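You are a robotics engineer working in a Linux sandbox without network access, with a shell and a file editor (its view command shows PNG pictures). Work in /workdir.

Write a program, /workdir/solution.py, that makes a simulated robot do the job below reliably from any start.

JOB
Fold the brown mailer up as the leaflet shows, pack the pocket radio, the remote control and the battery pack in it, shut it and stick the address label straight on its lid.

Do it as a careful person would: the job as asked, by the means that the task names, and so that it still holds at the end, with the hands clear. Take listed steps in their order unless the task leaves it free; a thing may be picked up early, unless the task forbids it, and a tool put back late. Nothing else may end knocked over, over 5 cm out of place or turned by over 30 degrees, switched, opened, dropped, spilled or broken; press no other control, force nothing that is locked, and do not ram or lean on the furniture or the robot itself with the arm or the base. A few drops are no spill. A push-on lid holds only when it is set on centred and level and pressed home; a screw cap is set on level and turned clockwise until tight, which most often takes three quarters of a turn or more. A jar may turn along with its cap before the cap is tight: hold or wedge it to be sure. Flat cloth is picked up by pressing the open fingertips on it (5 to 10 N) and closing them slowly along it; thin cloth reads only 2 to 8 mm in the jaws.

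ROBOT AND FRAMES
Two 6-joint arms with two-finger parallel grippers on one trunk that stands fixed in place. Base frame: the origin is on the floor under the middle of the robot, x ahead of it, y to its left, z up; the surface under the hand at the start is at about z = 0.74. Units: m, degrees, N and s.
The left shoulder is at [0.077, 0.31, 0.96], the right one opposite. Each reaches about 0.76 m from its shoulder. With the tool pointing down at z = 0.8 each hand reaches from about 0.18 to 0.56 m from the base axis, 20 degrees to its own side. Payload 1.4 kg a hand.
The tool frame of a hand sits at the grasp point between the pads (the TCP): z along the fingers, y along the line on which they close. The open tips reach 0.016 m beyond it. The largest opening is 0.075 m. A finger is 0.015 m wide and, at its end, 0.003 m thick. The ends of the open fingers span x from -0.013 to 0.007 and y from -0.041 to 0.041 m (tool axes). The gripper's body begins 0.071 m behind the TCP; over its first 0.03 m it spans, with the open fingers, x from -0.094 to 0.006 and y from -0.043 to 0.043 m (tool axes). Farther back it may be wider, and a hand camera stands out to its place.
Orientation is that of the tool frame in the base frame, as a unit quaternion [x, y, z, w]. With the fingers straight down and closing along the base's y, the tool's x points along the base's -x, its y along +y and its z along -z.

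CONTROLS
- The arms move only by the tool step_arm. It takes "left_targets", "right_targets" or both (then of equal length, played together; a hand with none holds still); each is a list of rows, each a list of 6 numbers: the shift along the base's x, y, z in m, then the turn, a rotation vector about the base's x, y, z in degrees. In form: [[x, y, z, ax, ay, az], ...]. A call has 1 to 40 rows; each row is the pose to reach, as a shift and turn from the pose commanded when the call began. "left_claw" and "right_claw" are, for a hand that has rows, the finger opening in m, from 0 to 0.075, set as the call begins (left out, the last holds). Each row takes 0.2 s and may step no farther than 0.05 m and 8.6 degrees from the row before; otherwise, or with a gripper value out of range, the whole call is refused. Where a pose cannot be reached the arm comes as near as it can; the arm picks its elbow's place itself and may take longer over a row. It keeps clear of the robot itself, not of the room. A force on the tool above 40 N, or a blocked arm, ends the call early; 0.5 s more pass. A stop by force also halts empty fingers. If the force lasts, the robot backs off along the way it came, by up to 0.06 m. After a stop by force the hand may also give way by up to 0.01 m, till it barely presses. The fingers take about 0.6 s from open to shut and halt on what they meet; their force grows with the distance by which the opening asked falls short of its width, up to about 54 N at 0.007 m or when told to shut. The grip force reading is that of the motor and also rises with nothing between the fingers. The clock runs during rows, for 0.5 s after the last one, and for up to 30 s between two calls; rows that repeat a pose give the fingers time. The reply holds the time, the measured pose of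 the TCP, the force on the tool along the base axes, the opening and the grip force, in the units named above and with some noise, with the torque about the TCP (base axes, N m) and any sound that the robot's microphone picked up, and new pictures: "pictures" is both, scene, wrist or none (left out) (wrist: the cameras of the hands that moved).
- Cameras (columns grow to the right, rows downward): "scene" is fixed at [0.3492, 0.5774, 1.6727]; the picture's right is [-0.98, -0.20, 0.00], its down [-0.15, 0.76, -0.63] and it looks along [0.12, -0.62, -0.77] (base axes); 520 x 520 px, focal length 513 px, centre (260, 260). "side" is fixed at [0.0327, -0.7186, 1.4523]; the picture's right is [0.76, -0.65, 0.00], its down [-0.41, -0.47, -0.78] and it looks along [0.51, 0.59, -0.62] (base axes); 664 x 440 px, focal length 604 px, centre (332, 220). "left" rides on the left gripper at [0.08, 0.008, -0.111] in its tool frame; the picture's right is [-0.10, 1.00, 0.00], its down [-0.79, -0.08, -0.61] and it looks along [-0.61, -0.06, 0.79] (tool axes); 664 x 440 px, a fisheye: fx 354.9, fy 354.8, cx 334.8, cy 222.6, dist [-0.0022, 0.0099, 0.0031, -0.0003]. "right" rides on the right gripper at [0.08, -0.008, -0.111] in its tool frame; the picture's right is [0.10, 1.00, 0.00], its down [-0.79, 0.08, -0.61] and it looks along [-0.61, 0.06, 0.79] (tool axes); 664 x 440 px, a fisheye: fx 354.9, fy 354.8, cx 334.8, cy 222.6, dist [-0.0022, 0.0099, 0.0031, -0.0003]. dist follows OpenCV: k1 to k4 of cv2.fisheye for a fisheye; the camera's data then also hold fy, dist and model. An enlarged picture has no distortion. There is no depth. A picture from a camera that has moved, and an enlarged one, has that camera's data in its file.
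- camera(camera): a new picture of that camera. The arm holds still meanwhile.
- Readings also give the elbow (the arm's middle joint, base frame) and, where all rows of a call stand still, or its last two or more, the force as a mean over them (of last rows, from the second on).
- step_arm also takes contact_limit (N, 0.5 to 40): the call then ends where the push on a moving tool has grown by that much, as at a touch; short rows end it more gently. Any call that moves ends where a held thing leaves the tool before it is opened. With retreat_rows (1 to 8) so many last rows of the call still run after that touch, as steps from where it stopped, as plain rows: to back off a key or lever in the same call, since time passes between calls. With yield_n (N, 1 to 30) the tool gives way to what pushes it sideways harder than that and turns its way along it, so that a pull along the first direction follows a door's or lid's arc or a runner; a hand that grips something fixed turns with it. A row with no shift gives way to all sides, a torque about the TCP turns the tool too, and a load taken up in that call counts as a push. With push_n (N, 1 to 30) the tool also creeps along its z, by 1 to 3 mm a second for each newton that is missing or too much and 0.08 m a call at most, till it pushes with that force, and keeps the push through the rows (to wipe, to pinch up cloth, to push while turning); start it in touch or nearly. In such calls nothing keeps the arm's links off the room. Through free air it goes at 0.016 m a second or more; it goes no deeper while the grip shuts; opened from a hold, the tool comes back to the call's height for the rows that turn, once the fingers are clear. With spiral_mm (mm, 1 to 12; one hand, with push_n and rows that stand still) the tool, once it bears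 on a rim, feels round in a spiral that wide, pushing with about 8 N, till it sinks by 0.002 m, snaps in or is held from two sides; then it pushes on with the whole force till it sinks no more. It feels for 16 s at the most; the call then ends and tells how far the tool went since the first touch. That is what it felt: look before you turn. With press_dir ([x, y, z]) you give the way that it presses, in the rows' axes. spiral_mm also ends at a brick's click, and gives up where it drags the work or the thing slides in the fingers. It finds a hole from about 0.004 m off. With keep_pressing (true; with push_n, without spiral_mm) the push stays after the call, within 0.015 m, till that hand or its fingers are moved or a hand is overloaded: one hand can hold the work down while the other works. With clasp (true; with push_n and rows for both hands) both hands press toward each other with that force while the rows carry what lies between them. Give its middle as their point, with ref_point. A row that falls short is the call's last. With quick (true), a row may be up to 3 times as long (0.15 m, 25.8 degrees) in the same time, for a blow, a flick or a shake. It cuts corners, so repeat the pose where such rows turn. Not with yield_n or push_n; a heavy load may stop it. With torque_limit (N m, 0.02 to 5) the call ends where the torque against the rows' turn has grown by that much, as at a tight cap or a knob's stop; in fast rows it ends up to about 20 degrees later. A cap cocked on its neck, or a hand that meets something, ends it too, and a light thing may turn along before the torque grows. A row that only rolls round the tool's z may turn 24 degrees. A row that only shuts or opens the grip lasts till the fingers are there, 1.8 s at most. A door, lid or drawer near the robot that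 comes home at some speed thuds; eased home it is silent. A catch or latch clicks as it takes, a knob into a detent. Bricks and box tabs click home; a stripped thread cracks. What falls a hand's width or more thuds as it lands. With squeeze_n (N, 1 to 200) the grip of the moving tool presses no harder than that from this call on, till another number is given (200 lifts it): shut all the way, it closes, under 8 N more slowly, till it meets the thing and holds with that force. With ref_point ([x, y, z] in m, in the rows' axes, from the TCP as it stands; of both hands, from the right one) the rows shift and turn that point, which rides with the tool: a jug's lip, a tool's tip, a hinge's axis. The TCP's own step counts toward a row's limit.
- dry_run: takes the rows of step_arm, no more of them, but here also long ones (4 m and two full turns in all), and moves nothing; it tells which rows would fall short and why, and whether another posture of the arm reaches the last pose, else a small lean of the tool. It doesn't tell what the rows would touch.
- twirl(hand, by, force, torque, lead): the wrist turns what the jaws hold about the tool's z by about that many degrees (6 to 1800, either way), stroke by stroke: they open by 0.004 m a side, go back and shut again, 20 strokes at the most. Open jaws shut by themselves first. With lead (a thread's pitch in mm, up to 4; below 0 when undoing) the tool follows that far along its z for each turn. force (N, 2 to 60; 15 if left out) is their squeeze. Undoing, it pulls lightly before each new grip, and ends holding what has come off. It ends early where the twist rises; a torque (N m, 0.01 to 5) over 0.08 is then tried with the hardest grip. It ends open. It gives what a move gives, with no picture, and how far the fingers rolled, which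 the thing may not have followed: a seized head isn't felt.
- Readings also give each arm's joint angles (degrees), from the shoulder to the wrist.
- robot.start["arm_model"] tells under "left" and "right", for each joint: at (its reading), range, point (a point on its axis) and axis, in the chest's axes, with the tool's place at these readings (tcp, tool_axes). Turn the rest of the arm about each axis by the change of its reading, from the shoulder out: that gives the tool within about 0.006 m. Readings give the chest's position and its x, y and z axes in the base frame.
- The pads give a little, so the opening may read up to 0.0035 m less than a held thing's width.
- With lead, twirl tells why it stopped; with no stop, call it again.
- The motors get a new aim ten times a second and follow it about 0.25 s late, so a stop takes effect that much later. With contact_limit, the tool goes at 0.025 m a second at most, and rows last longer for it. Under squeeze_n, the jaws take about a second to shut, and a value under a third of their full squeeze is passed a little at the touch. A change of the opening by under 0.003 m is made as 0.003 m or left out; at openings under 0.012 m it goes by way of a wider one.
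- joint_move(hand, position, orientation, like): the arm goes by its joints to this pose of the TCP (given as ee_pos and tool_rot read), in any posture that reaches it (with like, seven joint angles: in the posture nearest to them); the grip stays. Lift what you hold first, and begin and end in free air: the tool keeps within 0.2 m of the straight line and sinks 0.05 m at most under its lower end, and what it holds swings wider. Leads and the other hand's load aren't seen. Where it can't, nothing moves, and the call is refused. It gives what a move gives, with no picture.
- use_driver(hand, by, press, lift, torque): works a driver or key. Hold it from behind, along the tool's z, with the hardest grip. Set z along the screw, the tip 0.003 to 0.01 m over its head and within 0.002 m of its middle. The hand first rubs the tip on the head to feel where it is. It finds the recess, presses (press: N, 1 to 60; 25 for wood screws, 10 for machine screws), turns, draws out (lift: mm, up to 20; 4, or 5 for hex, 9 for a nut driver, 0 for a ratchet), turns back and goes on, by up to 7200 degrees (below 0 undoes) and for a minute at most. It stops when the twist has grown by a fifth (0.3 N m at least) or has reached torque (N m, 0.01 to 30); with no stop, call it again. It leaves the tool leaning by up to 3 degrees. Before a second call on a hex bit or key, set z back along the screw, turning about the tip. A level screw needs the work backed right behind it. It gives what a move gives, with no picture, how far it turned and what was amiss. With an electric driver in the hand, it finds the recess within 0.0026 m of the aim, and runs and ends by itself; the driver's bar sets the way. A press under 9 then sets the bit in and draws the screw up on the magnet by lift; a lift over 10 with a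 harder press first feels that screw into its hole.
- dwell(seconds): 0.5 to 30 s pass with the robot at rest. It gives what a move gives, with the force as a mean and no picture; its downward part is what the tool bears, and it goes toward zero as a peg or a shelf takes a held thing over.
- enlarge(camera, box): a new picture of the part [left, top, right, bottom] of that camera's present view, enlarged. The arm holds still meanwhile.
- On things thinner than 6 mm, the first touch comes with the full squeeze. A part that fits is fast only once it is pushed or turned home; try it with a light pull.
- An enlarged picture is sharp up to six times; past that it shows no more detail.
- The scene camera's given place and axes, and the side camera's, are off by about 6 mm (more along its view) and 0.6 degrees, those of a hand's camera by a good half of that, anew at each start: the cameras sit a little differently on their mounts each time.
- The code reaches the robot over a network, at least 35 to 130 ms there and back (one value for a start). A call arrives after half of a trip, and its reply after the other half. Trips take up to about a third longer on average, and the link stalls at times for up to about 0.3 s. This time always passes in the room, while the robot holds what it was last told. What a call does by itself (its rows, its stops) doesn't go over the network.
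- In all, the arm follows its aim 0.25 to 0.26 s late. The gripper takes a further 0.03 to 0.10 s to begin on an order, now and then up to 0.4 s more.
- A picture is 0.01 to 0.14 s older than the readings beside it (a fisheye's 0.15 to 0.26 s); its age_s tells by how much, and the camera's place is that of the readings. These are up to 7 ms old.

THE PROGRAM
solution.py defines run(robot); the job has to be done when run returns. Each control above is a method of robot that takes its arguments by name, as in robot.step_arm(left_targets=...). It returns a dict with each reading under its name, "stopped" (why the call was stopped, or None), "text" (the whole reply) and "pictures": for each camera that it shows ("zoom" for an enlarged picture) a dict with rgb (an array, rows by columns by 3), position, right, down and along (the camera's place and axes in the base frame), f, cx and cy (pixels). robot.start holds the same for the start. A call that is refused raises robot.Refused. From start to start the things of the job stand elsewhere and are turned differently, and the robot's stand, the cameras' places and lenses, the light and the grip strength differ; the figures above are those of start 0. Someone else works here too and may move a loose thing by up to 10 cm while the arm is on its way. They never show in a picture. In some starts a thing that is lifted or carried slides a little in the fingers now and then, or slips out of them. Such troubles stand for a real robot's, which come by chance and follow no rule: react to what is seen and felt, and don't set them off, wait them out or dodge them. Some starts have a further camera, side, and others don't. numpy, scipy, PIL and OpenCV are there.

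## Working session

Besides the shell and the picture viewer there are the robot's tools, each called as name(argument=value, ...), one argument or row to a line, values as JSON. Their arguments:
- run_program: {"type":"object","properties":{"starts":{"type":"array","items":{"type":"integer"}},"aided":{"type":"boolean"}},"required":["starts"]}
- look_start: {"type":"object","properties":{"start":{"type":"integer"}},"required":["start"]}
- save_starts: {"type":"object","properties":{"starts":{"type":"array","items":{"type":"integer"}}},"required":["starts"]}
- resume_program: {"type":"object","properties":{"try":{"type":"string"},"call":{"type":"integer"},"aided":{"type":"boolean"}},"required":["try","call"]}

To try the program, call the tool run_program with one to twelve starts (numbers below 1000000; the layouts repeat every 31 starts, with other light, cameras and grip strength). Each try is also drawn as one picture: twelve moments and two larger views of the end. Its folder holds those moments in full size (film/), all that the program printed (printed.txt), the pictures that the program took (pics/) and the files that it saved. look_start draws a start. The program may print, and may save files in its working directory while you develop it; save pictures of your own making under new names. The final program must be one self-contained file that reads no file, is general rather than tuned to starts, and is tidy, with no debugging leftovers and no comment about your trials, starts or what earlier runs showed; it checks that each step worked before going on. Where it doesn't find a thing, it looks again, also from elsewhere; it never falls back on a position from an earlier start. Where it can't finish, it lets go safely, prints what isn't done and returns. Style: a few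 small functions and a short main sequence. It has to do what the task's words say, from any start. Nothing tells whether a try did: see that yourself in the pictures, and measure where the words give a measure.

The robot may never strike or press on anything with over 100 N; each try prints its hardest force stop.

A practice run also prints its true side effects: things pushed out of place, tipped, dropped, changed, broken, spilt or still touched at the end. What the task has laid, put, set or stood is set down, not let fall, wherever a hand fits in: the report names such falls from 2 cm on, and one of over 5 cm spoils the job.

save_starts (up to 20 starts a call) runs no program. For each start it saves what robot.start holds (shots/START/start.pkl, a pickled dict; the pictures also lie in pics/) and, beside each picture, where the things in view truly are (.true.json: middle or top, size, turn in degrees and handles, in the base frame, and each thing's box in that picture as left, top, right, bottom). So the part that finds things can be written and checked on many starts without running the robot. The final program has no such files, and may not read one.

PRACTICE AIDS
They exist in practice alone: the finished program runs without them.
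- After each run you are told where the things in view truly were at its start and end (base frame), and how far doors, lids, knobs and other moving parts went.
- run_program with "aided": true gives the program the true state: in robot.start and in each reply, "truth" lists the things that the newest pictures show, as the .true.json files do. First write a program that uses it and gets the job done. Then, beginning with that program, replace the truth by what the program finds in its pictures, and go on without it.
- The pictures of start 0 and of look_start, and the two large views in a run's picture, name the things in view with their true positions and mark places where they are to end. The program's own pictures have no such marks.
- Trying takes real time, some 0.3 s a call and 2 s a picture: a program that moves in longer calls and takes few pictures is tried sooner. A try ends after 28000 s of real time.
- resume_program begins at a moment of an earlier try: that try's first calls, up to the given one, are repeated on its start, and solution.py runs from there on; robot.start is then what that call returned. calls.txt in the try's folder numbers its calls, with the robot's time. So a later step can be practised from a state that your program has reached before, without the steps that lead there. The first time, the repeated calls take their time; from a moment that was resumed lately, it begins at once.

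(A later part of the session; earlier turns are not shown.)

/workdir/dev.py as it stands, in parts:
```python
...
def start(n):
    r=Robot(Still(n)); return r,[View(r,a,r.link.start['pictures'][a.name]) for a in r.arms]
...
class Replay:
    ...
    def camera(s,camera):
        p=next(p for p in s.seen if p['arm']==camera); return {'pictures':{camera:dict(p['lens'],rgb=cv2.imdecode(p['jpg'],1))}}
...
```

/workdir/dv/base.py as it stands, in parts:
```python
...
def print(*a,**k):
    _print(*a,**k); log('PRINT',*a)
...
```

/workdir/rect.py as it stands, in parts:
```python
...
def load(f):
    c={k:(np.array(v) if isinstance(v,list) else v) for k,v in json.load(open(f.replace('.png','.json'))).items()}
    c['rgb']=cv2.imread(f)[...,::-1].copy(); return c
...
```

```bash
cd /workdir && cat src/p1_arms.py
```

```text
"""Fold a mailer, pack three things in it, shut it and stick the label on.

Lengths are in mm, angles in degrees, forces in N. The mailer's own frame has
X to the robot's right, Y toward the lid and its origin under the middle of the base.
"""
import re
from collections import namedtuple
from contextlib import suppress
from copy import deepcopy
from functools import partial
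from itertools import accumulate, product

import cv2
import numpy as np
from scipy.spatial import ConvexHull
from scipy.spatial.transform import Rotation

TABLE = 740.0
X, Y, Z = np.eye(3)


class Trouble(Exception):
    """A move or a step did not go as planned."""


# ---------------------------------------------------------------- geometry

def sin(a):
    return np.sin(np.radians(a))


def cos(a):
    return np.cos(np.radians(a))


def vec(*v):
    return np.array(v, float)


def rot(v):
    return Rotation.from_rotvec(v, degrees=True).as_matrix()


def turn_of(R):
    return Rotation.from_matrix(R).as_rotvec(degrees=True)


def spin(axis, a):
    """Rotation by a about the coordinate axis 0, 1 or 2."""
    R, i, j = np.eye(3), (axis + 1) % 3, (axis + 2) % 3
    R[i, i] = R[j, j] = cos(a)
    R[j, i], R[i, j] = sin(a), -sin(a)
    return R


def axes(z, y):
    """Tool axes with the fingers along z, closing as nearly along y as they can."""
    z = z / np.linalg.norm(z)
    x = np.cross(y, z)
    x /= np.linalg.norm(x)
    return np.c_[x, np.cross(z, x), z]


def closing_x(side, lean=0, pitch=0):
    """Fingers close along X, camera toward the robot; the hand leans out to its side."""
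    return spin(1, side * lean) @ axes(-Z, -X) @ spin(1, pitch)


def closing_y(side, roll=0, pitch=0):
    """Fingers close along Y, camera toward the side; the hand rolls back to the robot."""
    return spin(0, roll) @ axes(-Z, -side * Y) @ spin(1, pitch)


def pointing(side, slant, bearing, y):
    """Fingers slanting toward a bearing: 0 is inward from that side, 90 is along Y."""
    return axes(vec(-side * sin(slant) * cos(bearing), sin(slant) * sin(bearing), -cos(slant)), y)


class Aim(namedtuple("Aim", "tip axes load")):
    """Place of the fingertips' middle, the tool's axes, and the force and torque to exert."""

    def slack(self):
        return self._replace(load=np.zeros(6))

    def shifted(self, by):
        return Aim(self.tip + by, self.axes, np.zeros(6))


class Place:
    """A frame that lies level, at a point of the base frame."""

    def __init__(self, x, y, yaw, z=TABLE):
        self.pose, self.origin, self.axes = vec(x, y, yaw), vec(x, y, z), spin(2, yaw)

    def base(self, points):
        return np.asarray(points) @ self.axes.T + self.origin

    def local(self, points):
        return (np.asarray(points) - self.origin) @ self.axes

    def aim(self, point, tool, force=(0, 0, 0), torque=(0, 0, 0), at=(0, 0, 0)):
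        """Aim that puts the tool's point `at` on `point` and exerts the load there."""
        R, force = self.axes @ tool, self.axes @ force
        lever = R @ at
        torque = self.axes @ torque + np.cross(lever, force) / 1e3
        return Aim(self.base(point) - lever, R, np.r_[force, torque])


# ---------------------------------------------------------------- arms

JOINT_RANGE = np.array([[-148, 173], [-88, 118], [2, 175], [-88, 88], [2, 178], [-118, 118]])
STIFFNESS = vec(80, 80, 80, 20, 12, 10)           # N m / rad
FRICTION = vec(.41, .6, .48, .35, .4, .3)         # how far a link trails its command
PLAY = vec(.19, 0, 0, 0, 0, 0)                    # the part of that which the readings miss
SAG = vec(0, .2, .15, 2.85, 0, 0)                 # unread bending under the arm's weight
MOST_OFFSET = .086                                # m along any axis; with much more, the arm counts as blocked
UPPER, FORE, WRIST, CRANK = 264.0, 252.2, 73.9, 13.76
HAND = vec(44.4, 0, 182.2)                        # from the wrist to the fingertips
TIP = vec(0, 0, 16)                               # from the TCP to the fingertips
SHORTFALL = r"short by ([\d.]+) m and ([\d.]+) degrees"


def weight(q):
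    """Relative load of gravity on each joint."""
    wrist = sin(q[1] + q[2] + q[3]) * (.07 + .1 * sin(q[4]))
    elbow = wrist + .45 * sin(q[1] + q[2] - CRANK)
    return vec(0, elbow + .75 * sin(q[1]), elbow, wrist, 0, 0)


class Arm:
    """One arm: its kinematics, its calibration and what it was last told."""

    def __init__(self, name, start):
        self.name, self.side = name, 1 if name == "right" else -1
        self.shoulder = vec(60, -300 * self.side, 960)
        self.offset, self.shift, self.sag = np.zeros(6), np.zeros(3), SAG
        self.mounting, self.lead = np.zeros(6), np.zeros(6)
        self.take(start)
        self.forget()

    def take(self, reply):
        R = Rotation.from_quat(reply[self.name + "_tool_rot"]).as_matrix()
        self.read = np.array(reply[self.name + "_ee_pos"]) * 1e3 + R @ TIP, R
        self.q = self.inverse(*self.read) - PLAY * self.lead / FRICTION
        self.opening = reply[self.name + "_opening"] * 1e3
        self.strain = np.linalg.norm(reply[self.name + "_ft_force"])

    def forget(self):
        """Start afresh from the pose that is read."""
        self.told, self.lead = self.read, np.zeros(6)
        self.aim = Aim(*self.pose(), np.zeros(6))

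    def trim(self):
        """Make good how far a hand that rests in free air has drifted from its aim."""
        tip, R = self.pose()
        shift, turn = tip - self.aim.tip, turn_of(R @ self.aim.axes.T)
        self.told = (self.told[0] + shift * np.interp(np.linalg.norm(shift), (3, 4, 12), (0, .5, .9)),
                     rot(turn * np.interp(np.linalg.norm(turn), (2, 5), (0, .8))) @ self.told[1])

    def links(self, q):
        """Origins and axes of the shoulder, elbow, forearm's end, wrist and fingertips."""
        R = spin(2, self.side * q[0])
        chain = [(self.shoulder + 20 * R[:, 0], R)]
        for angle, length in ((q[1], UPPER), (q[2] - CRANK, FORE), (q[3] + CRANK, WRIST)):
            R = R @ spin(1, angle)
            chain.append((chain[-1][0] + length * R[:, 2], R))
        R = R @ spin(0, self.side * (q[4] - 90)) @ spin(2, self.side * q[5])
        return chain + [(chain[-1][0] + R @ HAND, R)]

    def inverse(self, tip, R):
        """Joint angles for a pose; where the arm is too short, its elbow is straight."""
        w, z = tip - R @ HAND - self.shoulder, R[:, 2]
        azimuth = np.degrees(np.arctan2(w[1], w[0]))
        out, across = spin(2, azimuth).T[:2]
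        pitch = np.degrees(np.arctan2(z @ out, z[2])) % 360
        a, c = w @ out - 20 - WRIST * sin(pitch), w[2] - WRIST * cos(pitch)
        k = np.clip((a * a + c * c - UPPER ** 2 - FORE ** 2) / (2 * UPPER * FORE), -1, 1)
        bend = np.degrees(np.arccos(k))
        lift = np.degrees(np.arctan2(a, c) - np.arctan2(FORE * sin(bend), UPPER + FORE * k))
        y = np.cross(sin(pitch) * Z - cos(pitch) * out, z)
        roll = np.degrees(np.arctan2(R[:, 1] @ np.cross(z, y), R[:, 1] @ y))
        swing = 90 - self.side * np.degrees(np.arcsin(z @ across))
        return vec(self.side * azimuth, lift, bend + CRANK, pitch - lift - bend - CRANK, swing, self.side * roll)

    def bent(self, q):
        return q + self.offset + self.sag * weight(q)

    def pose(self, q=None):
        """True pose of the fingertips at these readings."""
        tip, R = self.links(self.bent(self.q if q is None else q))[-1]
        return tip + self.shift, R

    def point(self, at=(0, 0, 0)):
        tip, R = self.pose()
        return tip + R @ at

    def joints(self, aim):
        """Readings at which the fingertips are truly at the aim."""
        q = self.inverse(aim.tip - self.shift, aim.axes) - self.offset
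        return q - self.sag * weight(q)

    def margin(self, *aims):
        """How far the joints stay from their limits, and the elbow from straight."""
        q = np.array([self.joints(aim) for aim in aims])
        room = np.min([q - JOINT_RANGE[:, 0], JOINT_RANGE[:, 1] - q, np.tile(q[:, 2:3] - 20, 6)])
        return room if room > -2 else -99

    def swing(self, goal, count):
        """Aims on the way to a goal, with all joints turning evenly."""
        between = np.linspace(self.joints(self.aim), self.joints(goal), count + 1)[1:-1]
        return [Aim(*self.pose(q), np.zeros(6)) for q in between] + [goal]

    def jacobian(self, q):
        """Motion of the fingertips (m, rad) per radian of each joint."""
        shoulder, elbow, forearm, wrist, (tip, R) = self.links(q)
        hinge = shoulder[1][:, 1]
        lines = ((self.shoulder, self.side * Z), (shoulder[0], hinge), (elbow[0], hinge), (forearm[0], hinge),
                 (wrist[0], self.side * wrist[1][:, 0]), (wrist[0], self.side * R[:, 2]))
        return np.array([np.r_[np.cross(axis, tip - point) / 1e3, axis] for point, axis in lines]).T

    def force(self):
        """Force that the fingertips exert, from how far the soft joints give."""
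        give = np.radians(self.inverse(*self.told) - self.q - .7 * self.lead)
        scale = 1 / (FRICTION * STIFFNESS)
        return np.linalg.lstsq(self.jacobian(self.q)[:3].T * scale[:, None], STIFFNESS * give * scale, rcond=None)[0]

    def command(self, aim):
        """Pose to tell the arm so that, for all its friction and give, it meets the aim."""
        if self.margin(aim) < .5:
            raise Trouble(f"the {self.name} arm can't reach {aim.tip.round()}")
        q = self.joints(aim)
        self.lead = np.clip(self.lead + 3 * (q - self.joints(self.aim)), -FRICTION, FRICTION)
        self.aim = aim
        give = self.lead + np.degrees(self.jacobian(q).T @ aim.load / STIFFNESS)
        for _ in range(2):
            give /= max(1, np.abs(row(self.links(q)[-1], self.links(q + give)[-1])[:3]).max() / MOST_OFFSET)
        return self.links(np.clip(q + give, *(JOINT_RANGE + (-1, 1)).T))[-1]


def row_count(a, b, step, turn):
    sizes = (np.linalg.norm(b.tip - a.tip) / step, np.linalg.norm(turn_of(b.axes @ a.axes.T)) / turn,
             np.linalg.norm(b.load - a.load) / 5, 1)
    return int(np.ceil(max(sizes) - 1e-6))


def blend(a, b, t):
    return Aim(a.tip + t * (b.tip - a.tip), rot(t * turn_of(b.axes @ a.axes.T)) @ a.axes,
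               a.load + t * (b.load - a.load))


def row(start, pose):
    """A row of step_arm: the TCP's shift and turn from one pose of the fingertips to another."""
    shift = pose[0] - pose[1] @ TIP - start[0] + start[1] @ TIP
    return [*map(float, shift / 1e3), *map(float, turn_of(pose[1] @ start[1].T))]


def within_row(last, pose):
    """The pose, or as much of the way to it as one row may go."""
    shift, turn = np.split(vec(*row(last, pose)), 2)
    share = 1 / max(1, np.linalg.norm(shift) / .048, np.linalg.norm(turn) / 8.4)
    return last[0] + share * (pose[0] - last[0]), rot(share * turn) @ last[1]


class Robot:
    """Both arms, moved together along lists of aims."""

    def __init__(self, link):
        self.link, self.clicks = link, 0
        self.left, self.right = self.arms = Arm("left", link.start), Arm("right", link.start)

    def other(self, arm):
        return self.left if arm is self.right else self.right

    def move(self, paths, claw=None, squeeze=None, step=36, turn=7, rest=0):
        """Run each arm through its aims, in step; claw is an opening, or one for each arm."""
        rows = {arm: [] for arm in paths}
        for i in range(max(map(len, paths.values()))):
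            legs = {arm: (rows[arm][-1] if rows[arm] else arm.aim, path[min(i, len(path) - 1)])
                    for arm, path in paths.items()}
            n = max(row_count(*leg, step, turn) for leg in legs.values())
            for arm, leg in legs.items():
                rows[arm] += [blend(*leg, k / n) for k in range(1, n + 1)]
        claws = claw if isinstance(claw, dict) else {} if claw is None else dict.fromkeys(paths, claw)
        options = {arm.name + "_claw": float(np.clip(width, 0, 75)) / 1e3 for arm, width in claws.items()}
        if squeeze:
            options["squeeze_n"] = squeeze
        rows = {arm: path + path[-1:] * rest for arm, path in rows.items()}
        for first in range(0, max(map(len, rows.values())), 40):
            self.play({arm: path[first:first + 40] for arm, path in rows.items()}, options)

    def play(self, rows, options):
        before = {arm: (arm.aim, arm.lead) for arm in rows}
        try:
            poses = {arm: [*accumulate(map(arm.command, path), within_row, initial=arm.told)][1:] for arm, path in rows.items()}
            targets = {arm.name + "_targets": [row(arm.told, pose) for pose in poses[arm]] for arm in rows}
            reply = self.link.step_arm(**targets, **options)
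        except (Trouble, self.link.Refused) as error:
            for arm in rows:
                arm.aim, arm.lead = before[arm]
            raise Trouble(str(error)) from None
        self.clicks += str(reply.get("heard")).count("click")
        for arm in self.arms:
            arm.take(reply)
        for arm in rows:
            arm.told = poses[arm][-1]
        for arm in self.arms if reply["stopped"] else ():
            arm.forget()
        short = [f"out of reach by {m} m and {a} degrees" for m, a in re.findall(SHORTFALL, reply["text"])
                 if float(m) > .006 or float(a) > 6]
        shifted = re.search(r"row (\d+).*left the tool", reply["stopped"] or "")
        if shifted:
            self.move({arm: path[int(shifted[1]) - 1:] for arm, path in rows.items()})
        elif reply["stopped"] or short:
            raise Trouble(reply["stopped"] or short[0])

    def go(self, arm, *aims, **options):
        self.move({arm: list(aims) or [arm.aim]}, **options)

    def both(self, path, **options):
        self.move({arm: path(arm) for arm in self.arms}, **options)

    def travel(self, goals, **options):
        """Swing arms through free air by their joints, which keeps every pose in reach."""
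        for arm, goal in goals.items():
            if arm.margin(goal) < .5:
                raise Trouble(f"the {arm.name} arm can't reach {goal.tip.round()}")
        count = max(row_count(arm.aim.slack(), goal, 34, 6.5) for arm, goal in goals.items())
        self.move({arm: arm.swing(goal, count) for arm, goal in goals.items()}, **{"step": 40, "turn": 7.5, **options})
        for arm in goals:
            arm.trim()
```

```bash
cd /workdir && cp solution.py final_149.py && cat > solution.py <<'E'
def run(robot):
    for k in ("right_ee_pos","right_tool_rot","right_ft_force","right_opening","stopped"):
        print(k, robot.start.get(k))
    for c in ("scene","side","right","left"):
        robot.camera(camera=c)
E
cat src/p9_main.py
```

```text
# ---------------------------------------------------------------- the main sequence

def withdraw(job):
    """Open both hands a little and draw them back and up, clear of the mailer."""
    for arm in job.arms:
        for back, up in (0, 0), (25, 10), (20, 0), (0, 45), (0, 45), (0, 45):
            with suppress(Trouble):
                if arm.aim.tip[2] < TABLE + 145:
                    job.go(arm, arm.aim.shifted(up * Z - back * arm.aim.axes[:, 2]),
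                           claw=None if back or up else arm.opening + 20, step=15, rest=1)


def attempt(job, step):
    """Do a step; after trouble let go, look afresh and go on with what is left of it."""
    for tries_left in range(4, -1, -1):
        try:
            if tries_left < 4 and job.edge:
                job.loose = {name: max(10, doubt) for name, doubt in job.loose.items()}
                job.review(*STEPS[step])
            return step(job)
        except (Trouble, ValueError) as trouble:
            print(f"{step.__name__}: {trouble}")
            withdraw(job)
    raise Trouble(f"{step.__name__} failed")


def states(names, *angles):
    return [dict(zip(names, row)) for row in angles]


STEPS = {       # each step, with the states in which trouble may leave the mailer
    survey: [],
    raise_walls: states(("front", "back"), (10, 0), (45, 0), (45, 45), (80, 45)),
    fold_left: states(("left outer", "front"), (0, 80), (40, 80)),
    fold_right: states(("right outer", "front"), (0, 80), (40, 80)),
    lock_left: states((*side_panels("left"), "back"), (42, 3, 0, 50), (47, 47, 47, 50), (90, 90, 90, 88)),
    lock_right: states(side_panels("right"), (42, 3, 0), (47, 47, 47), (90, 90, 90)),
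    pack: [],
    shut: states(("lid", "flap", *WINGS), (2, 0, 0, 0), (15, 0, 55, 55), (27, 0, 86, 86), (60, 15, 86, 86),
                 (42, 65, 86, 86), (67, 105, 86, 86), (91, 89, 86, 86)),
    lay_label: [],
    press_label: []}


def run(robot):
    job = Job(robot)
    for done, step in enumerate(STEPS):
        try:
            attempt(job, step)
        except Trouble:
            print("not done:", ", ".join(step.__name__ for step in list(STEPS)[done:]))
            return
    print("the mailer is folded, packed, shut and labelled")
```

resume_program(
  try="149_start1018",
  call=339,
)

```text
start 1018: the program ran to its end; ended at 592 s after 4 calls; force stops 1, the hardest at 40 N; side effects: none; picture: runs/150_start1018/film.png
truly, at the start (base frame, m): brown mailer middle [0.391, 0.007, 0.741], turned -97.0 degrees; pocket radio middle [0.257, 0.347, 0.748], turned -107.0 degrees; brown mailer inside top [0.395, 0.006, 0.743], turned -97.0 degrees; remote control middle [0.348, 0.388, 0.748], turned -81.0 degrees; battery pack middle [0.497, 0.361, 0.748], turned -68.0 degrees; address label middle [0.422, -0.282, 0.815], turned -114.0 degrees; label feeder middle [0.457, -0.297, 0.777], turned -114.0 degrees; brown mailer left front ear middle [0.32, 0.136, 0.741], turned to -0.0 degrees (shut 90.0, open 0.0); brown mailer left inner wall middle [0.417, 0.212, 0.741], turned to 0.0 degrees (shut 90.0, open 0.0); duster middle [0.445, -0.522, 0.761], its own corners [[0.521, -0.47, 0.741], [0.525, -0.548, 0.741], [0.369, -0.557, 0.741], [0.474, -0.48, 0.768]], 23% lying open; brown mailer left wall top middle [0.413, 0.176, 0.741], turned to 0.0 degrees (shut 90.0, open 0.0); brown mailer left outer wall middle [0.408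, 0.138, 0.741], turned to -0.0 degrees (shut 90.0, open 0.0); brown mailer right inner wall middle [0.365, -0.198, 0.741], turned to 0.0 degrees (shut 90.0, open 0.0); brown mailer right wall top middle [0.37, -0.162, 0.741], turned to 0.0 degrees (shut 90.0, open 0.0); brown mailer front wall middle [0.304, 0.018, 0.741], turned to 0.0 degrees (shut 90.0, open 0.0); brown mailer left back ear middle [0.492, 0.114, 0.741], turned to 0.0 degrees (shut 90.0, open 0.0)
truly, at the end (base frame, m): brown mailer middle [0.395, -0.1, 0.741], turned -61.0 degrees; pocket radio middle [0.335, 0.111, 0.748], turned -66.0 degrees; remote control middle [0.348, 0.388, 0.748], turned -81.0 degrees; battery pack middle [0.497, 0.361, 0.748], turned -68.0 degrees; address label middle [0.422, -0.3, 0.815], turned -111.0 degrees; brown mailer right wall top middle [0.442, -0.183, 0.81], turned to 84.4 degrees (shut 90.0, open 0.0); brown mailer left wall top middle [0.349, -0.017, 0.81], turned to 83.7 degrees (shut 90.0, open 0.0); brown mailer left outer wall middle [0.347, -0.014, 0.776], turned to 89.6 degrees (shut 90.0, open 0.0); brown mailer right outer wall middle [0.443, -0.186, 0.776], turned to 89.6 degrees (shut 90.0, open 0.0); brown mailer left inner wall middle [0.35, -0.02, 0.777], turned to 95.7 degrees (shut 90.0, open 0.0); brown mailer right inner wall middle [0.44, -0.18, 0.777], turned to 95.3 degrees (shut 90.0, open 0.0); brown mailer left front ear middle [0.322, -0.032, 0.774], turned to 89.5 degrees (shut 90.0, open 0.0); brown mailer right front ear middle [0.415, -0.198, 0.774], turned to 89.5 degrees (shut 90.0, open 0.0); brown mailer right lid wing middle [0.495, -0.172, 0.862], turned to 0.1 degrees (shut 90.0, open 0.0); brown mailer left lid wing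 middle [0.385, 0.023, 0.862], turned to 0.9 degrees (shut 90.0, open 0.0); label feeder middle [0.457, -0.313, 0.777], turned -111.0 degrees
truly, parts that move: brown mailer left front ear turns from 90 (shut) to 0 (open) degrees: -0 at the start, -75.3 to 164.9 on the way, 89.5 at the end; brown mailer left inner wall turns from 90 (shut) to 0 (open) degrees: 0 at the start, 0 to 110 on the way, 95.7 at the end; brown mailer left wall top turns from 90 (shut) to 0 (open) degrees: 0 at the start, 0 to 98.4 on the way, 83.7 at the end; brown mailer left outer wall turns from 90 (shut) to 0 (open) degrees: -0 at the start, -0.2 to 90.4 on the way, 89.6 at the end; brown mailer right inner wall turns from 90 (shut) to 0 (open) degrees: 0 at the start, -1.4 to 111.4 on the way, 95.3 at the end; brown mailer right wall top turns from 90 (shut) to 0 (open) degrees: 0 at the start, -2.1 to 99.5 on the way, 84.4 at the end; brown mailer front wall turns from 90 (shut) to 0 (open) degrees: 0 at the start, -2.2 to 160.3 on the way, 89.4 at the end; brown mailer left back ear turns from 90 (shut) to 0 (open) degrees: 0 at the start, 0 to 146.1 on the way, 89.5 at the end
right_ee_pos [0.4476, -0.2088, 0.8088]
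right_tool_rot [-0.151, 0.909, 0.288, 0.26]
right_ft_force [0.9, -0.9, 0.8]
right_opening 0.0
stopped stopped in row 6 (right hand): the force on the tool passed its limit at 40 N (the readings are from after the stop); the commanded pose is now the measured one
```

```bash
cd /workdir && cp final_149.py solution.py && ls runs/150_start1018/pics && python3 - <<'E'
from PIL import Image
import glob
fs=sorted(glob.glob('runs/150_start1018/pics/*.png'))[-4:]
im=Image.new('RGB',(1328,960))
for i,f in enumerate(fs):
    print(f); im.paste(Image.open(f).convert('RGB'),(i%2*664,i//2*520))
im.save('/tmp/m.png')
E
```

```text
386_scene.json
386_scene.png
387_side.json
387_side.png
388_right.json
388_right.png
389_left.json
389_left.png
runs/150_start1018/pics/386_scene.png
runs/150_start1018/pics/387_side.png
runs/150_start1018/pics/388_right.png
runs/150_start1018/pics/389_left.png
```

View /tmp/m.png

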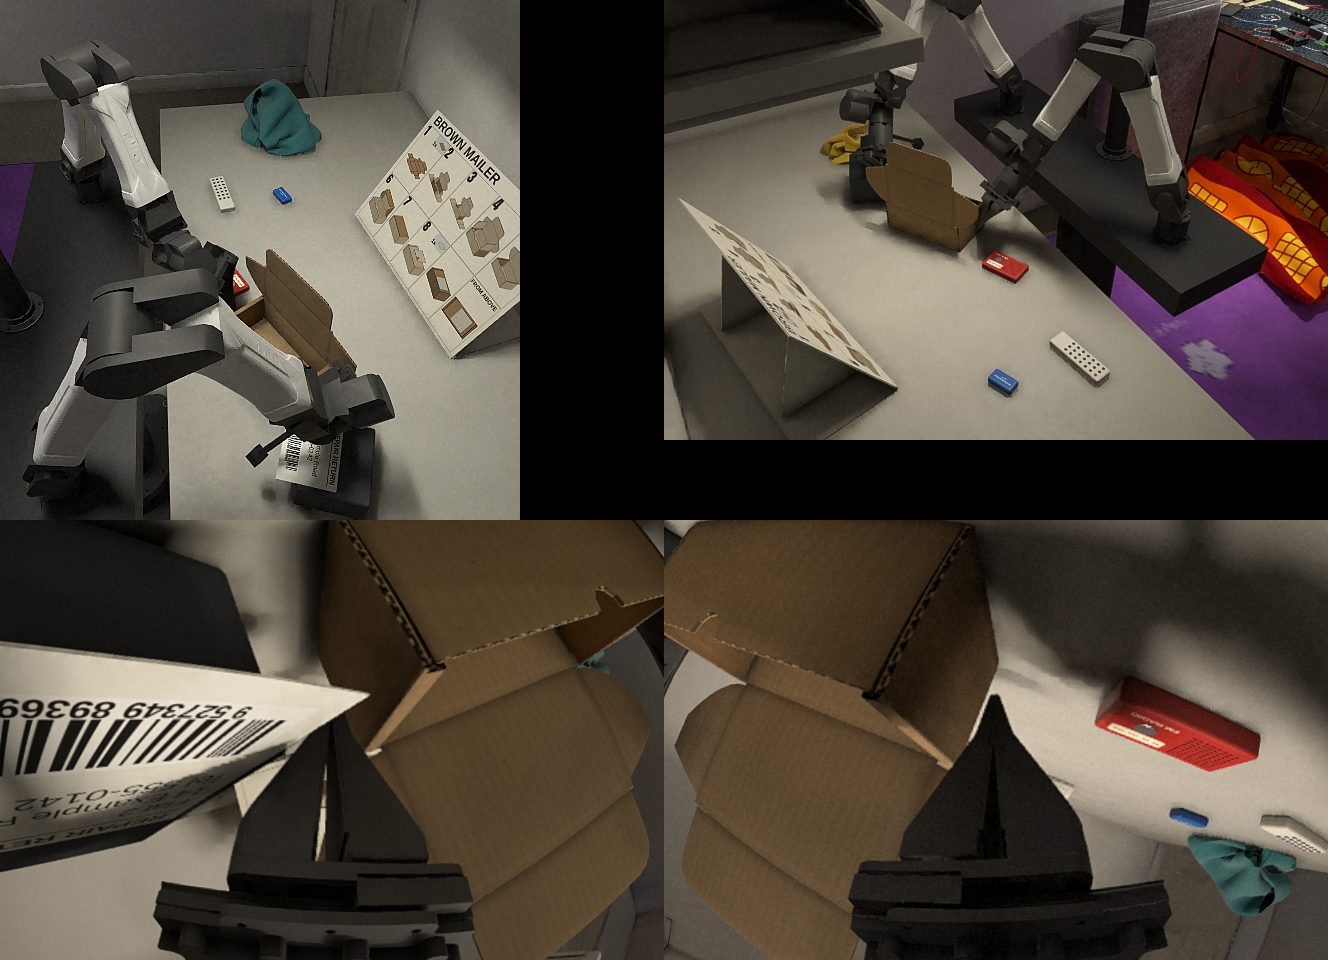

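```bash
cd /workdir && grep -n "beside(" src/*.py | cut -c1-210; sed -n '/^def beside/,/^def /p' src/*.py; sed -n '/^def clearance/,/^def /p' src/*.py; grep -n "shift_box" src/*.py; cat src/p8_lid.py | sed -n 1,140p
```

```text
src/p6_sides.py:5:def beside(job, arm, x, z, lean, opening=0, force=(0, 0), y=-15, pitch=-28):
src/p6_sides.py:39:        aims = [beside(job, arm, *point, 50, y=-25) for point in ((270, 55), (250, 27), (215, 20))]
src/p6_sides.py:88:        return beside(job, arm, *where, **more)
src/p6_sides.py:129:        return beside(job, arm, x, *where, y=np.interp(x, (100, 200), (6, -15)), pitch=np.interp(x, (100, 200), (-37, -28)), **more)
src/p6_sides.py:153:            job.go(arm, beside(job, arm, 95 - .6 * lean, 31, lean, 0, (0, -push), 6, -37), rest=2, **options)
src/p6_sides.py:168:    job.go(arm, beside(job, arm, 95, 120, 0))
src/p6_sides.py:198:        return beside(job, arm, 95, z, 0, force=(0, -down), y=-5, pitch=-45)
src/p6_sides.py:213:    job.go(arm, arm.aim.shifted(30 * Z - job.box.axes @ Y * 10), beside(job, arm, 96, 125, 0, y=-5, pitch=-38))
src/p7_pack.py:8:        return {arm: [beside(job, arm, x, z, 25, force=(-clamp, 0), y=2, pitch=-38) for x, z, clamp in stages] for arm in job.arms}
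src/p7_pack.py:50:        room = headroom(job, job.right, [beside(job, job.right, 95, 35, 0, y=-5, pitch=-45)], 35)
def beside(job, arm, x, z, lean, opening=0, force=(0, 0), y=-15, pitch=-28):
    """Aim for a hand's inner finger at its side wall; x and the force count outward and up."""
    s = arm.side
    return job.box.aim((s * x, y, z), closing_x(s, lean, pitch), (s * force[0], 0, force[1]), at=(0, s * opening / 2, 0))


def back_axes(angle):
def clearance(arm, aim, opening, points):
    """About how far an arm at an aim stays from all these points."""
    if arm.margin(aim) < 0:
        return -99
    faces = [ConvexHull(part).equations for part in hulls(arm, arm.joints(aim), opening)]
    return min((points @ planes[:, :3].T + planes[:, 3]).max(1).min() for planes in faces)


# ---------------------------------------------------------------- pictures

CHROMA = {"brown": (.145, .23), "red": (.85, .03), "blue": (-.42, -.47)}    # log R/G, log G/B, against the table


def sample(image, pixels):
src/p7_pack.py:5:def shift_box(job, place):
src/p7_pack.py:137:            shift_box(job, packing_place(job))
src/p8_lid.py:148:        shift_box(job, (max(415, job.edge + 75), 0, -90))
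src/p8_lid.py:246:    shift_box(job, place)


# ---------------------------------------------------------------- the lid

LID, WINGS = vec(0, 54, 69.5), ("left wing", "right wing")


def lid_axes(angle):
    """Directions along the lid or its flap, away from the hinge, and out of its outer face."""
    return vec(0, -sin(angle), cos(angle)), vec(0, cos(angle), sin(angle))


def fold_wings(job):
    """Pinch both wings, turn them in, and lower the lid by them until the side walls keep them folded."""
    lid, start = job.fold["lid"] - 1, {arm: job.fold[arm.name + " wing"] for arm in job.arms}

    def aim(arm, lid, wing, effort=0, back=0, out=0):
        along, outer = lid_axes(lid)
        span = arm.side * X * cos(wing) - outer * sin(wing)
        z, x = -along * cos(28) - span * sin(28), span * cos(28) - along * sin(28)
        torque = np.radians(.085 * lid * X - .094 * wing * arm.side * along)
        apart = spin(1, arm.side * wing / 12)
        return job.box.aim(LID + arm.side * (87.3 + out) * X + 71 * along + 44 * span - back * z, apart @ axes(z, np.cross(z, x)),
                           -1.5 * effort * Z, effort * torque)

    job.travel({arm: aim(arm, lid, start[arm], back=60, out=40) for arm in job.arms}, claw=40)
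    job.both(lambda arm: [aim(arm, lid, start[arm], back=45), aim(arm, lid, start[arm])], step=15)
    job.both(lambda arm: [arm.aim], claw=0, squeeze=25, rest=5)
    if min(arm.opening for arm in job.arms) < 1:
        raise Trouble("the fingers missed a wing")
    job.both(lambda arm: [aim(arm, lid, wing, 1) for wing in np.linspace(start[arm], 96, 9)], rest=1)
    job.both(lambda arm: [aim(arm, angle, 96, 1) for angle in np.linspace(lid, 49, 10)], step=8, rest=12)
    job.both(lambda arm: [aim(arm, angle, wing) for angle, wing in np.linspace((49, 96), (29, 90), 5)], step=8, rest=1)
    job.both(lambda arm: [arm.aim], claw=24, rest=2)
    job.both(lambda arm: [aim(arm, 29, 90, back=40), aim(arm, 29, 90, back=50, out=70)], step=15)
    for name in WINGS:
        job.expect(name, 86, 0)
    check_lid(job, (27, job.fold["flap"]), arms=job.arms)


def check_lid(job, *states, arms=()):
    """Step back and see in which of these states (angles of lid and flap) the lid is, and that its wings are in."""
    folds = [{"lid": lid, "flap": flap} for lid, flap in states]
    for name, angle in folds[0].items():
        job.expect(name, angle, 10)
    job.step_back(*arms or [job.right], claw=75)
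    job.look(*arms or [job.right], or_else=folds[1:] + [dict.fromkeys(WINGS, 55) | {"lid": 12}])
    if min(job.fold[name] for name in WINGS) < 70:
        raise Trouble("a wing sprang out of the mailer")


def come_over(job, aim, claw=0):
    """Bring the right hand in from its side, clear of the lid's edge."""
    job.travel({job.right: aim.shifted(job.box.axes @ (150, 0, 20))}, claw=claw)
    job.go(job.right, aim.shifted(20 * Z), aim)


def press_lid(job, stages, x, pitch):
    """Push the lid down with the shut right fingers, through stages of its angle and the force on it."""
    def aim(angle, push=0, gap=0):
        along, outer = lid_axes(angle)
        return job.box.aim(LID + x * X + 88 * along + (4 + gap) * outer, closing_y(1, 6, pitch), -push * outer)

    come_over(job, aim(job.fold["lid"], gap=25))
    job.go(job.right, *[aim(*stage) for stage in stages], step=8, rest=10)
    job.go(job.right, *[aim(angle) for angle in np.linspace(stages[-1][0], 60, 4)], aim(58, gap=25), step=12)
    job.go(job.right, job.box.aim((130, -5, 165), closing_y(1, 6, pitch)))


class Backstop:
    """The left fingers behind the back wall, which take up what the right ones push."""

    def __init__(self, job):
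        self.job = job
        if job.tip(job.left)[2] > 70:
            job.travel({job.left: self.aim(90, 130, x=-140)}, claw=0)
            job.go(job.left, self.aim(88, 110), self.aim(80, 85), self.aim(72, 50), step=25)
        job.go(job.left, self.aim(), step=5)

    def aim(self, y=58, z=50, push=0, x=0):
        return self.job.box.aim((x, y, z), closing_y(-1, np.interp(z, (50, 110), (-14, -7)), -44), -push * Y)

    def push(self, *aims, step=5, rest=1, **options):
        job = self.job
        pushes = [max(0, aim.load[:3] @ job.box.axes @ Y - .7) for aim in aims]
        job.move({job.right: list(aims), job.left: [self.aim(push=push) for push in pushes]}, step=step, rest=rest, **options)

    def leave(self):
        self.job.go(self.job.left, self.aim(75), self.aim(88, 100, x=-50), self.aim(75, 140, x=-200), step=25)


def on_flap(job, lid, flap, radius, tool, gap, push=0, drag=0, x=-4, at=(0, 0, 0)):
    """Aim for a point of the right fingers on the outer face of the tuck flap."""
    along, outer = lid_axes(lid + flap)
    return job.box.aim(LID + x * X + 105 * lid_axes(lid)[0] + radius * along + gap * outer, tool, drag * along - push * outer, at=at)


def crease_flap(job):
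    """Bear on the flap with the lid down until its crease gives, then push its end in under the lid."""
    def on_face(lid, flap, push=0, gap=3):
        return on_flap(job, lid, flap, 50, closing_y(1, 14, -25), gap, push)

    def at_end(y, z, push=0):
        return job.box.aim((-4, y, z), closing_y(1, 20, -22), (0, push, -push / 10))

    if job.fold["lid"] < 52:
        press_lid(job, [(angle, (angle - 28) / 20) for angle in np.linspace(job.fold["lid"], 87, 8)], 8, -35)
        check_lid(job, (62, job.fold["flap"]))
    stop = Backstop(job)
    come_over(job, on_face(job.fold["lid"], job.fold["flap"], gap=25))
    stop.push(*[on_face(*stage) for stage in ((job.fold["lid"], job.fold["flap"]), (70, 2, 1), (80, 4, 2), (88, 8, 3),
                                              (88, 20, 4), (88, 32, 5), (87, 46, 6))], step=8, rest=8)
    stop.push(on_face(88, 22), on_face(70, 22), on_face(60, 20, gap=15), at_end(-125, 150), step=12)
    stop.push(at_end(-125, 98), at_end(-108, 98), step=15)
    stop.push(at_end(-100, 94, 5), at_end(-88, 86, 6), at_end(-72, 80, 5.5), at_end(-56, 78, 5), at_end(-42, 78, 4.5),
              at_end(-34, 78, 4.5), rest=8)
    stop.push(at_end(-50, 80, 2), at_end(-75, 95), at_end(-105, 125), step=12)
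    job.go(job.right, job.right.aim.shifted(job.box.axes @ (130, 0, 25)))
    check_lid(job, (39, 63), (58, 25))
    if job.fold["flap"] < 50:
        raise Trouble("the flap would not fold")


def tuck_flap(job):
    """With one finger on the flap and the other over the lid, steer the flap's end inside the front wall."""
    def aim(lid, flap, push=0, drag=0, gap=1.4):
        return on_flap(job, lid, flap, 34, closing_y(1, 28, -35), gap, push, drag, 12, (5, 20, 0))

    def low(y, z, push=0, down=0):
        return job.box.aim((8, y, z), closing_y(1, 22, -35), (0, push, -down))

    stop, lid, flap = Backstop(job), job.fold["lid"], job.fold["flap"]
    come_over(job, aim(lid, flap - 13, gap=26), 40)
    stop.push(aim(lid, flap - 5, gap=7), step=12)
    stop.push(aim(lid, flap), aim((lid + 41) / 2, flap + 12, 2), aim(41, 90, 3.5, -1), aim(43, 105, 4.5), aim(45, 120, 5))
    stop.push(aim(55, 120, 5, 1.5), aim(64, 116, 4, 2), low(-26, 82, 2.5, 5), rest=3)
    stop.push(low(-25, 88), claw={job.right: 66}, step=12, rest=3)
    job.go(job.right, low(-32, 108), low(-40, 150), low(-40, 160).shifted(job.box.axes @ (130, 0, 0)), step=20)
    check_lid(job, (67, 105), (50, 72))
    if job.fold["flap"] < 85:
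```

```bash
cd /workdir && sed -n 140,290p src/p8_lid.py; sed -n '/^def hulls/,/^def /p' src/*.py
```

```text
    if job.fold["flap"] < 85:
        raise Trouble("the flap did not go in")
    stop.leave()


def shut(job):
    """Fold the wings in, crease and tuck the flap, and press the lid home."""
    if min(job.fold[name] for name in WINGS) < 70:
        shift_box(job, (max(415, job.edge + 75), 0, -90))
        fold_wings(job)
    if job.fold["flap"] < 50:
        crease_flap(job)
    if job.fold["flap"] < 85:
        tuck_flap(job)
    press_lid(job, [(job.fold["lid"], 0), (80, 2), (90, 3), (90, 10)], 0, -25)
    check_lid(job, (91, 89), (62, 105), (50, 65), arms=job.arms)
    if job.fold["lid"] < 86:
        raise Trouble("the lid does not stay shut")
    job.expect("lid", 91, 0)
    job.expect("flap", 89, 0)


# ---------------------------------------------------------------- the label

PEEL = (10, 0), (20, 2), (25, 10), (25, 20), (25, 35), (15, 55), (0, 100)      # tilt and lift
LABEL_SPOT = vec(20, 0, 70.5)


def corner_aim(job, arm, pitch, tilt=0, up=0, back=0):
    """Aim for the fingers at the label's free corner, tilted about a line across the label."""
    turn = spin(1, -arm.side * tilt)
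    return job.label.place.aim(turn @ (22 * arm.side, -29 - back, 5.5) + (20 * arm.side, 0, 75 + up),
                               turn @ closing_y(-arm.side, 68, pitch))


def laying_aim(place, arm, pitch, up=0, back=0):
    """Aim that lays a label, held by its corner, on a place."""
    return place.aim((42 * arm.side, -32 - back, 8.5 + up), closing_y(-arm.side, 60, pitch))


def label_place(job):
    return Place(*job.box.base(LABEL_SPOT)[:2], job.fold["yaw"], TABLE + LABEL_SPOT[2])


def plan_label(job):
    """The hand and its pitch that peel the label most easily, and where the mailer should lie for them."""
    def peeling_room(arm, pitch):
        aims = [corner_aim(job, arm, pitch, *stage) for stage in ((0, 0, 24), (0, 70, 24), *PEEL[2::2])]
        return min(25, headroom(job, arm, aims, 36, "feeder")) - abs(pitch - 20) / 5 + 3 * arm.side

    def laying_room(pose):
        place = Place(*pose, TABLE + LABEL_SPOT[2])
        aims = [laying_aim(place, arm, pitch, *shift) for shift in ((0, 32), (0, 0), (90, 0))]
        card = job.mailer.posed(job.fold | state_at(pose))[0]
        room = min(headroom(job, arm, aims, 8), clearance(arm, corner_aim(job, arm, pitch, 0, 0, 24), 36, card))
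        return min(25, room) - np.abs(pose - vec(425, 0, -90)).sum() / 10

    arm, pitch = max(product(job.arms, range(-10, 51, 10)), key=lambda choice: peeling_room(*choice))
    return arm, pitch, max(product((430, 455), range(-30, 91, 30), -90 + arm.side * vec(10, 20, 30)), key=laying_room)


def peel_label(job, arm, pitch):
    """Pinch the corner that stands off the feeder and peel the label off from that end."""
    aim, other = partial(corner_aim, job, arm, pitch), job.other(arm)
    job.travel({other: Place(300, -500 * other.side, -90).aim(220 * Z, closing_x(1))})
    job.travel({arm: aim(0, 70, 24)}, claw=36, rest=1)
    before = job.label.place.pose
    match = fit(job.label, [View(job, arm)], dict(x=6, y=6, z=6, yaw=3), (.5, .1), (12, 8, 5, 4, 3))
    if match < .55 or abs(job.label.place.pose - before).max() > 16:
        raise Trouble("the label is not where it was")
    job.go(arm, aim(0, -3, 24), step=15, rest=1)
    arm.trim()
    job.go(arm, aim(0, -3), step=8)
    job.go(arm, aim(), claw=0, squeeze=200, rest=5)
    for stage in PEEL:
        job.go(arm, aim(*stage), step=4, turn=4, rest=2)
        if arm.force()[2] > 7 or arm.opening > 1.5:
            job.go(arm, aim(), step=6)
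            raise Trouble("the label would not peel off")


def label_on_lid(job, arm):
    return lies_at(View(job, arm), Sheet.plain("white", 100, 91, LABEL_SPOT[2]), label_place(job).pose, 25)


def dab(job, arm, spots):
    """Press on one spot of the label after another, and stay on the last; wiping would drag the mailer along."""
    aims = [label_place(job).aim((*spot, 0), closing_y(arm.side, -5, -38), (0, 0, -8)) for spot in spots]
    job.travel({arm: aims[0].shifted(50 * Z)}, claw=0)
    path = [stage for aim in aims for stage in (aim.shifted(10 * Z), aim.slack(), aim, aim, aim.slack(), aim.shifted(10 * Z))]
    job.go(arm, *path[:-2], step=20, rest=1)


def lift_off(job, arm):
    job.go(arm, arm.aim.slack(), arm.aim.shifted(40 * Z), step=15)
    job.review()


def lay_label(job):
    """Bring the label to the lid and lower it once, since it sticks at a touch; pin it and let it go."""
    if label_on_lid(job, job.left):
        return
    find(job, job.right, {"address label": job.label}, job.label.place.pose[:2])
    arm, pitch, place = plan_label(job)
    other = job.other(arm)
    job.review()
    shift_box(job, place)
    peel_label(job, arm, pitch)

    def held(*shift):
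        return laying_aim(label_place(job), arm, pitch, *shift)

    job.travel({arm: held(120, 20)})
    job.step_back(other)
    job.look(other)
    job.travel({arm: held(85)}, rest=4)
    job.go(arm, held(), step=5, rest=2)
    if not label_on_lid(job, other):
        raise Trouble("the label is not on the lid")
    dab(job, other, [(arm.side * x, y) for x, y in ((-38, 30), (-38, -10), (-8, 30))])
    job.go(arm, claw=8, rest=5)
    job.go(arm, held(0, 32), step=4)
    job.go(arm, held(40, 32), held(80))
    lift_off(job, other)


def press_label(job):
    """Press the label on all over, toward the corner by which it was held."""
    arm = job.left if job.fold["yaw"] > -90 else job.right
    dab(job, arm, [(-arm.side * x, y) for x in range(-40, 41, 20) for y in (34, 0, -34)])
    lift_off(job, arm)
    if not label_on_lid(job, arm):
        raise Trouble("the label is not on the lid")
def hulls(arm, q, opening):
    """Corners of convex parts round an arm: fingers, rail, motor, camera, wrist and forearm."""
    _, elbow, forearm, wrist, hand = arm.links(arm.bent(q))
    finger = np.r_[block((-7, -1, 1), (7, 4, 1)), block((-93, -1, -70), (7, 24, -70))] + Y * opening / 2
    parts = [(hand, finger), (hand, finger * vec(1, -1, 1)), (hand, block((-97, -50, -101), (8, 50, -72))),
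             (hand, block((-74, -30, -215), (-14, 30, -100))), (hand, block((-18, -22, -152), (96, 22, -116))),
             (wrist, block((-94, -32, -32), (32, 32, 32))), (forearm, block((-34, -38, -34), (34, 38, 74))),
             (elbow, block((-34, -34, -40), (34, 34, FORE)))]
    return [corners @ R.T + origin + arm.shift for (origin, R), corners in parts]


def clearance(arm, aim, opening, points):
```

```bash
cd /workdir && ls; ls shots | tr '\n' ' '; echo; cat smoke.py | head -50; cat b
```

```text
O.pkl
b
cal.py
cal2.py
coll.py
dev.py
dr
dry.py
dryfix.py
dv
e.py
edges.pkl
exp
fallback_137.py
final_149.py
findtest.py
force.py
geo.py
lay.py
lg
lw
mk
mont.py
pics
rect.py
runs
s
shots
sl
sm
smoke.py
solution.py
src
start0
sub.py
summ.py
t.py
t1.py
t2.py
t3.py
top.py
unused.py
v
0 1 10 100 1000 11 12 13 14 15 16 17 18 19 2 20 21 22 23 24 25 26 27 28 29 3 30 31 32 4 5 6 62 7 8 9 
"""run solution.py against a robot that only echoes its commands, to catch slips before a real run"""
import os,pickle,sys,numpy as np
from scipy.spatial.transform import Rotation as Ro
os.makedirs('/tmp/smoke',exist_ok=True); src=open('/workdir/solution.py').read(); os.chdir('/tmp/smoke')
class R:
    Refused=KeyError; start=pickle.load(open('/workdir/shots/14/start.pkl','rb')); n=0
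    def step_arm(s,**k):
        s.n+=1
        if s.n>3: raise SystemExit('smoke ok')
        return dict(s.start,stopped=None)
    def camera(s,camera): return s.start
G={'__name__':'solution'}; exec(compile(src,'solution.py','exec'),G); G['run'](R())
#!/bin/bash
# ./b        -> final solution.py ;  ./b NAME -> with dv/base.py and dv/NAME.py appended
cd /workdir; cat src/p*.py > solution.py
if [ -n "$1" ]; then cat dv/base.py dv/$1.py >> solution.py; fi
python3 -m pyflakes solution.py 2>/dev/null | grep -v "redefinition\|unused" | head; python3 -c "import ast;ast.parse(open('solution.py').read())"; wc -l solution.py
```

```bash
cd /workdir && ls shots/3 shots/3/pics | head -30 && python3 - <<'E'
import json
d=json.load(open('shots/3/pics/000_scene.true.json'))
print(type(d)); 
for t in (d if isinstance(d,list) else d.get('things',d))[:40]:
    if not t['name'].startswith('brown mailer '): print({k:v for k,v in t.items() if k!='box'})
E
sed -n '/^def mailer_panels/,/^def /p;/^class Sheet/,/^def /p;/^def state_at/,/^def /p' src/p2_eyes.py src/p3_survey.py | head -110
```

```text
shots/3:
pics
start.pkl

shots/3/pics:
000_left.json
000_left.png
000_left.true.json
000_right.json
000_right.png
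000_right.true.json
000_scene.json
000_scene.png
000_scene.true.json
000_side.json
000_side.png
000_side.true.json
<class 'dict'>
{'name': 'brown mailer', 'centre': [0.389, -0.014, 0.741], 'size': [0.196, 0.108, 0.003], 'yaw': -63.0, 'tilt': 0, 'foot_top_z': [0.74, 0.743]}
{'name': 'pocket radio', 'centre': [0.342, 0.296, 0.748], 'size': [0.09, 0.054, 0.016], 'yaw': -126.0, 'tilt': 0, 'foot_top_z': [0.74, 0.756]}
{'name': 'remote control', 'centre': [0.447, 0.323, 0.748], 'size': [0.124, 0.038, 0.016], 'yaw': -91.0, 'tilt': 0, 'foot_top_z': [0.74, 0.755]}
{'name': 'battery pack', 'centre': [0.548, 0.296, 0.748], 'size': [0.052, 0.03, 0.016], 'yaw': -84.0, 'tilt': 0, 'foot_top_z': [0.74, 0.755]}
{'name': 'address label', 'centre': [0.487, -0.308, 0.815], 'size': [0.1, 0.091, 0.0], 'yaw': -94.0, 'tilt': 0, 'foot_top_z': [0.814, 0.816]}
{'name': 'label feeder', 'centre': [0.525, -0.31, 0.777], 'size': [0.12, 0.118, 0.075], 'yaw': -94.0, 'tilt': 0, 'foot_top_z': [0.74, 0.815]}
{'name': 'duster', 'centre': [0.495, -0.572, 0.761], 'corners': [[0.446, -0.527, 0.753], [0.421, -0.651, 0.752], [0.571, -0.603, 0.751], [0.571, -0.52, 0.741]], 'top_z': 0.814, 'own_corners': [[0.571, -0.52, 0.741], [0.575, -0.598, 0.741], [0.419, -0.607, 0.741], [0.524, -0.53, 0.768]], 'lies_open': 0.23}
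def mailer_panels():
    """Each panel's parent, a point and the direction of its hinge, and its outline when flat."""
    def both_halves(half):
        return half + [(-x, y) for x, y in half[::-1]]

    ear = [(95, 57), (142, 57.5), (145, 60), (145, 104), (120, 119), (95, 120)]
    panels = {
        "base": (None, (0, 0), (1, 0), rectangle(196.6, 108)),
        "front": ("base", (0, -54), (-1, 0), both_halves([(3, -112), (7, -114.5), (10, -121.5), (95, -121.5), (95, -54)])),
        "back": ("base", (0, 54), (1, 0), both_halves([(95, 54), (95, 122.2)])),
        "lid": ("back", (0, 122.2), (1, 0), both_halves([(87.3, 122.2), (87.3, 227.4)])),
        "flap": ("lid", (0, 227.4), (1, 0), both_halves([(83, 227.4), (83, 271), (80.5, 280), (74, 286.5), (65, 289)]))}
    right = {
        "front ear": ("front", 95, [(x, -y) for x, y in ear]),
        "back ear": ("back", 95, ear),
        "outer": ("base", 98.3, [(98.3, -55), (166.3, -55), (166.3, 55), (98.3, 55)]),
        "top": ("outer", 166.3, [(166.3, -51.5), (173.1, -51.5), (173.1, 51.5), (166.3, 51.5)]),
        "inner": ("top", 173.1, [(173.1, -51.5), (240, -48.5), (240, 48.5), (173.1, 51.5)]),
        "wing": ("lid", 87.3, [(87.3, 125), (104, 128.5), (120, 138), (135, 151.5), (147, 168), (147, 199), (87.3, 219.5)])}
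    for (name, (parent, hinge, outline)), (word, s) in product(right.items(), (("left", -1), ("right", 1))):
        panels[f"{word} {name}"] = (parent if parent in panels else f"{word} {parent}", (s * hinge, 0), (0, -s),
                                    [(s * x, y) for x, y in outline])
    return panels


def state_at(pose):
def state_at(pose):
    return dict(zip(("x", "y", "yaw"), map(float, pose)))


class Sheet:
class Sheet:
    """Hinged panels of one tint; its state is its place and the angle of each fold."""
    """Hinged panels of one tint; its state is its place and the angle of each fold."""


    def __init__(self, tint, panels, height, thickness=0.0):
    def __init__(self, tint, panels, height, thickness=0.0):
        self.tint, self.panels, self.height, self.thickness = tint, panels, height, thickness
        self.tint, self.panels, self.height, self.thickness = tint, panels, height, thickness
        self.state = dict.fromkeys(["x", "y", "z", "yaw", *panels], 0.0)
        self.state = dict.fromkeys(["x", "y", "z", "yaw", *panels], 0.0)
        self.doubt, self.yaws, self.least_match = {}, (-180, 0), .3
        self.doubt, self.yaws, self.least_match = {}, (-180, 0), .3
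        samples = []
        samples = []
        for k, (*_, outline) in enumerate(panels.values()):
        for k, (*_, outline) in enumerate(panels.values()):
            for a, b in zip(np.array(outline), np.roll(outline, -1, 0)):
            for a, b in zip(np.array(outline), np.roll(outline, -1, 0)):
                length = np.linalg.norm(b - a)
                length = np.linalg.norm(b - a)
                samples += [(k, *(a + t * (b - a)), 0, *(b - a) / length, 0)
                samples += [(k, *(a + t * (b - a)), 0, *(b - a) / length, 0)
                            for t in np.linspace(0, 1, int(length / 6) + 2)[:-1]]
                            for t in np.linspace(0, 1, int(length / 6) + 2)[:-1]]
        self.owner, self.points, self.along = np.split(np.array(samples), [1, 4], 1)
        self.owner, self.points, self.along = np.split(np.array(samples), [1, 4], 1)
        self.owner = self.owner.ravel().astype(int)
        self.owner = self.owner.ravel().astype(int)


    @classmethod
    @classmethod
    def plain(cls, tint, length, width, height, thickness=0):
    def plain(cls, tint, length, width, height, thickness=0):
        return cls(tint, {"face": (None, (0, 0), (1, 0), rectangle(length, width))}, height, thickness)
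        return cls(tint, {"face": (None, (0, 0), (1, 0), rectangle(length, width))}, height, thickness)


    @property
    @property
    def place(self):
    def place(self):
        return Place(self.state["x"], self.state["y"], self.state["yaw"], TABLE + self.state["z"])
        return Place(self.state["x"], self.state["y"], self.state["yaw"], TABLE + self.state["z"])


    def put(self, x, y, yaw):
    def put(self, x, y, yaw):
        self.state.update(x=x, y=y, z=0.0, yaw=yaw)
        self.state.update(x=x, y=y, z=0.0, yaw=yaw)
        return self.place
        return self.place


    def posed(self, state, points=None):
    def posed(self, state, points=None):
        """Points round all panels in the base frame, with the axes of the panel of each."""
        """Points round all panels in the base frame, with the axes of the panel of each."""
        frames = {None: (spin(2, state["yaw"]), vec(state["x"], state["y"], TABLE + self.height + state["z"]))}
        frames = {None: (spin(2, state["yaw"]), vec(state["x"], state["y"], TABLE + self.height + state["z"]))}
        for name, (parent, hinge, (a, b), _) in self.panels.items():
        for name, (parent, hinge, (a, b), _) in self.panels.items():
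            R, origin = frames[parent]
            R, origin = frames[parent]
            folded = R @ spin(abs(b), (a + b) * state[name])
            folded = R @ spin(abs(b), (a + b) * state[name])
            frames[name] = folded, origin + (R - folded) @ vec(*hinge, 0)
            frames[name] = folded, origin + (R - folded) @ vec(*hinge, 0)
        R, origin = (np.array([frames[name][i] for name in self.panels])[self.owner] for i in (0, 1))
        R, origin = (np.array([frames[name][i] for name in self.panels])[self.owner] for i in (0, 1))
        return np.einsum("nij,nj->ni", R, self.points if points is None else points) + origin, R
        return np.einsum("nij,nj->ni", R, self.points if points is None else points) + origin, R


    def draw(self, pixels, shape):
    def draw(self, pixels, shape):
        mask = np.zeros(shape, np.uint8)
        mask = np.zeros(shape, np.uint8)
```

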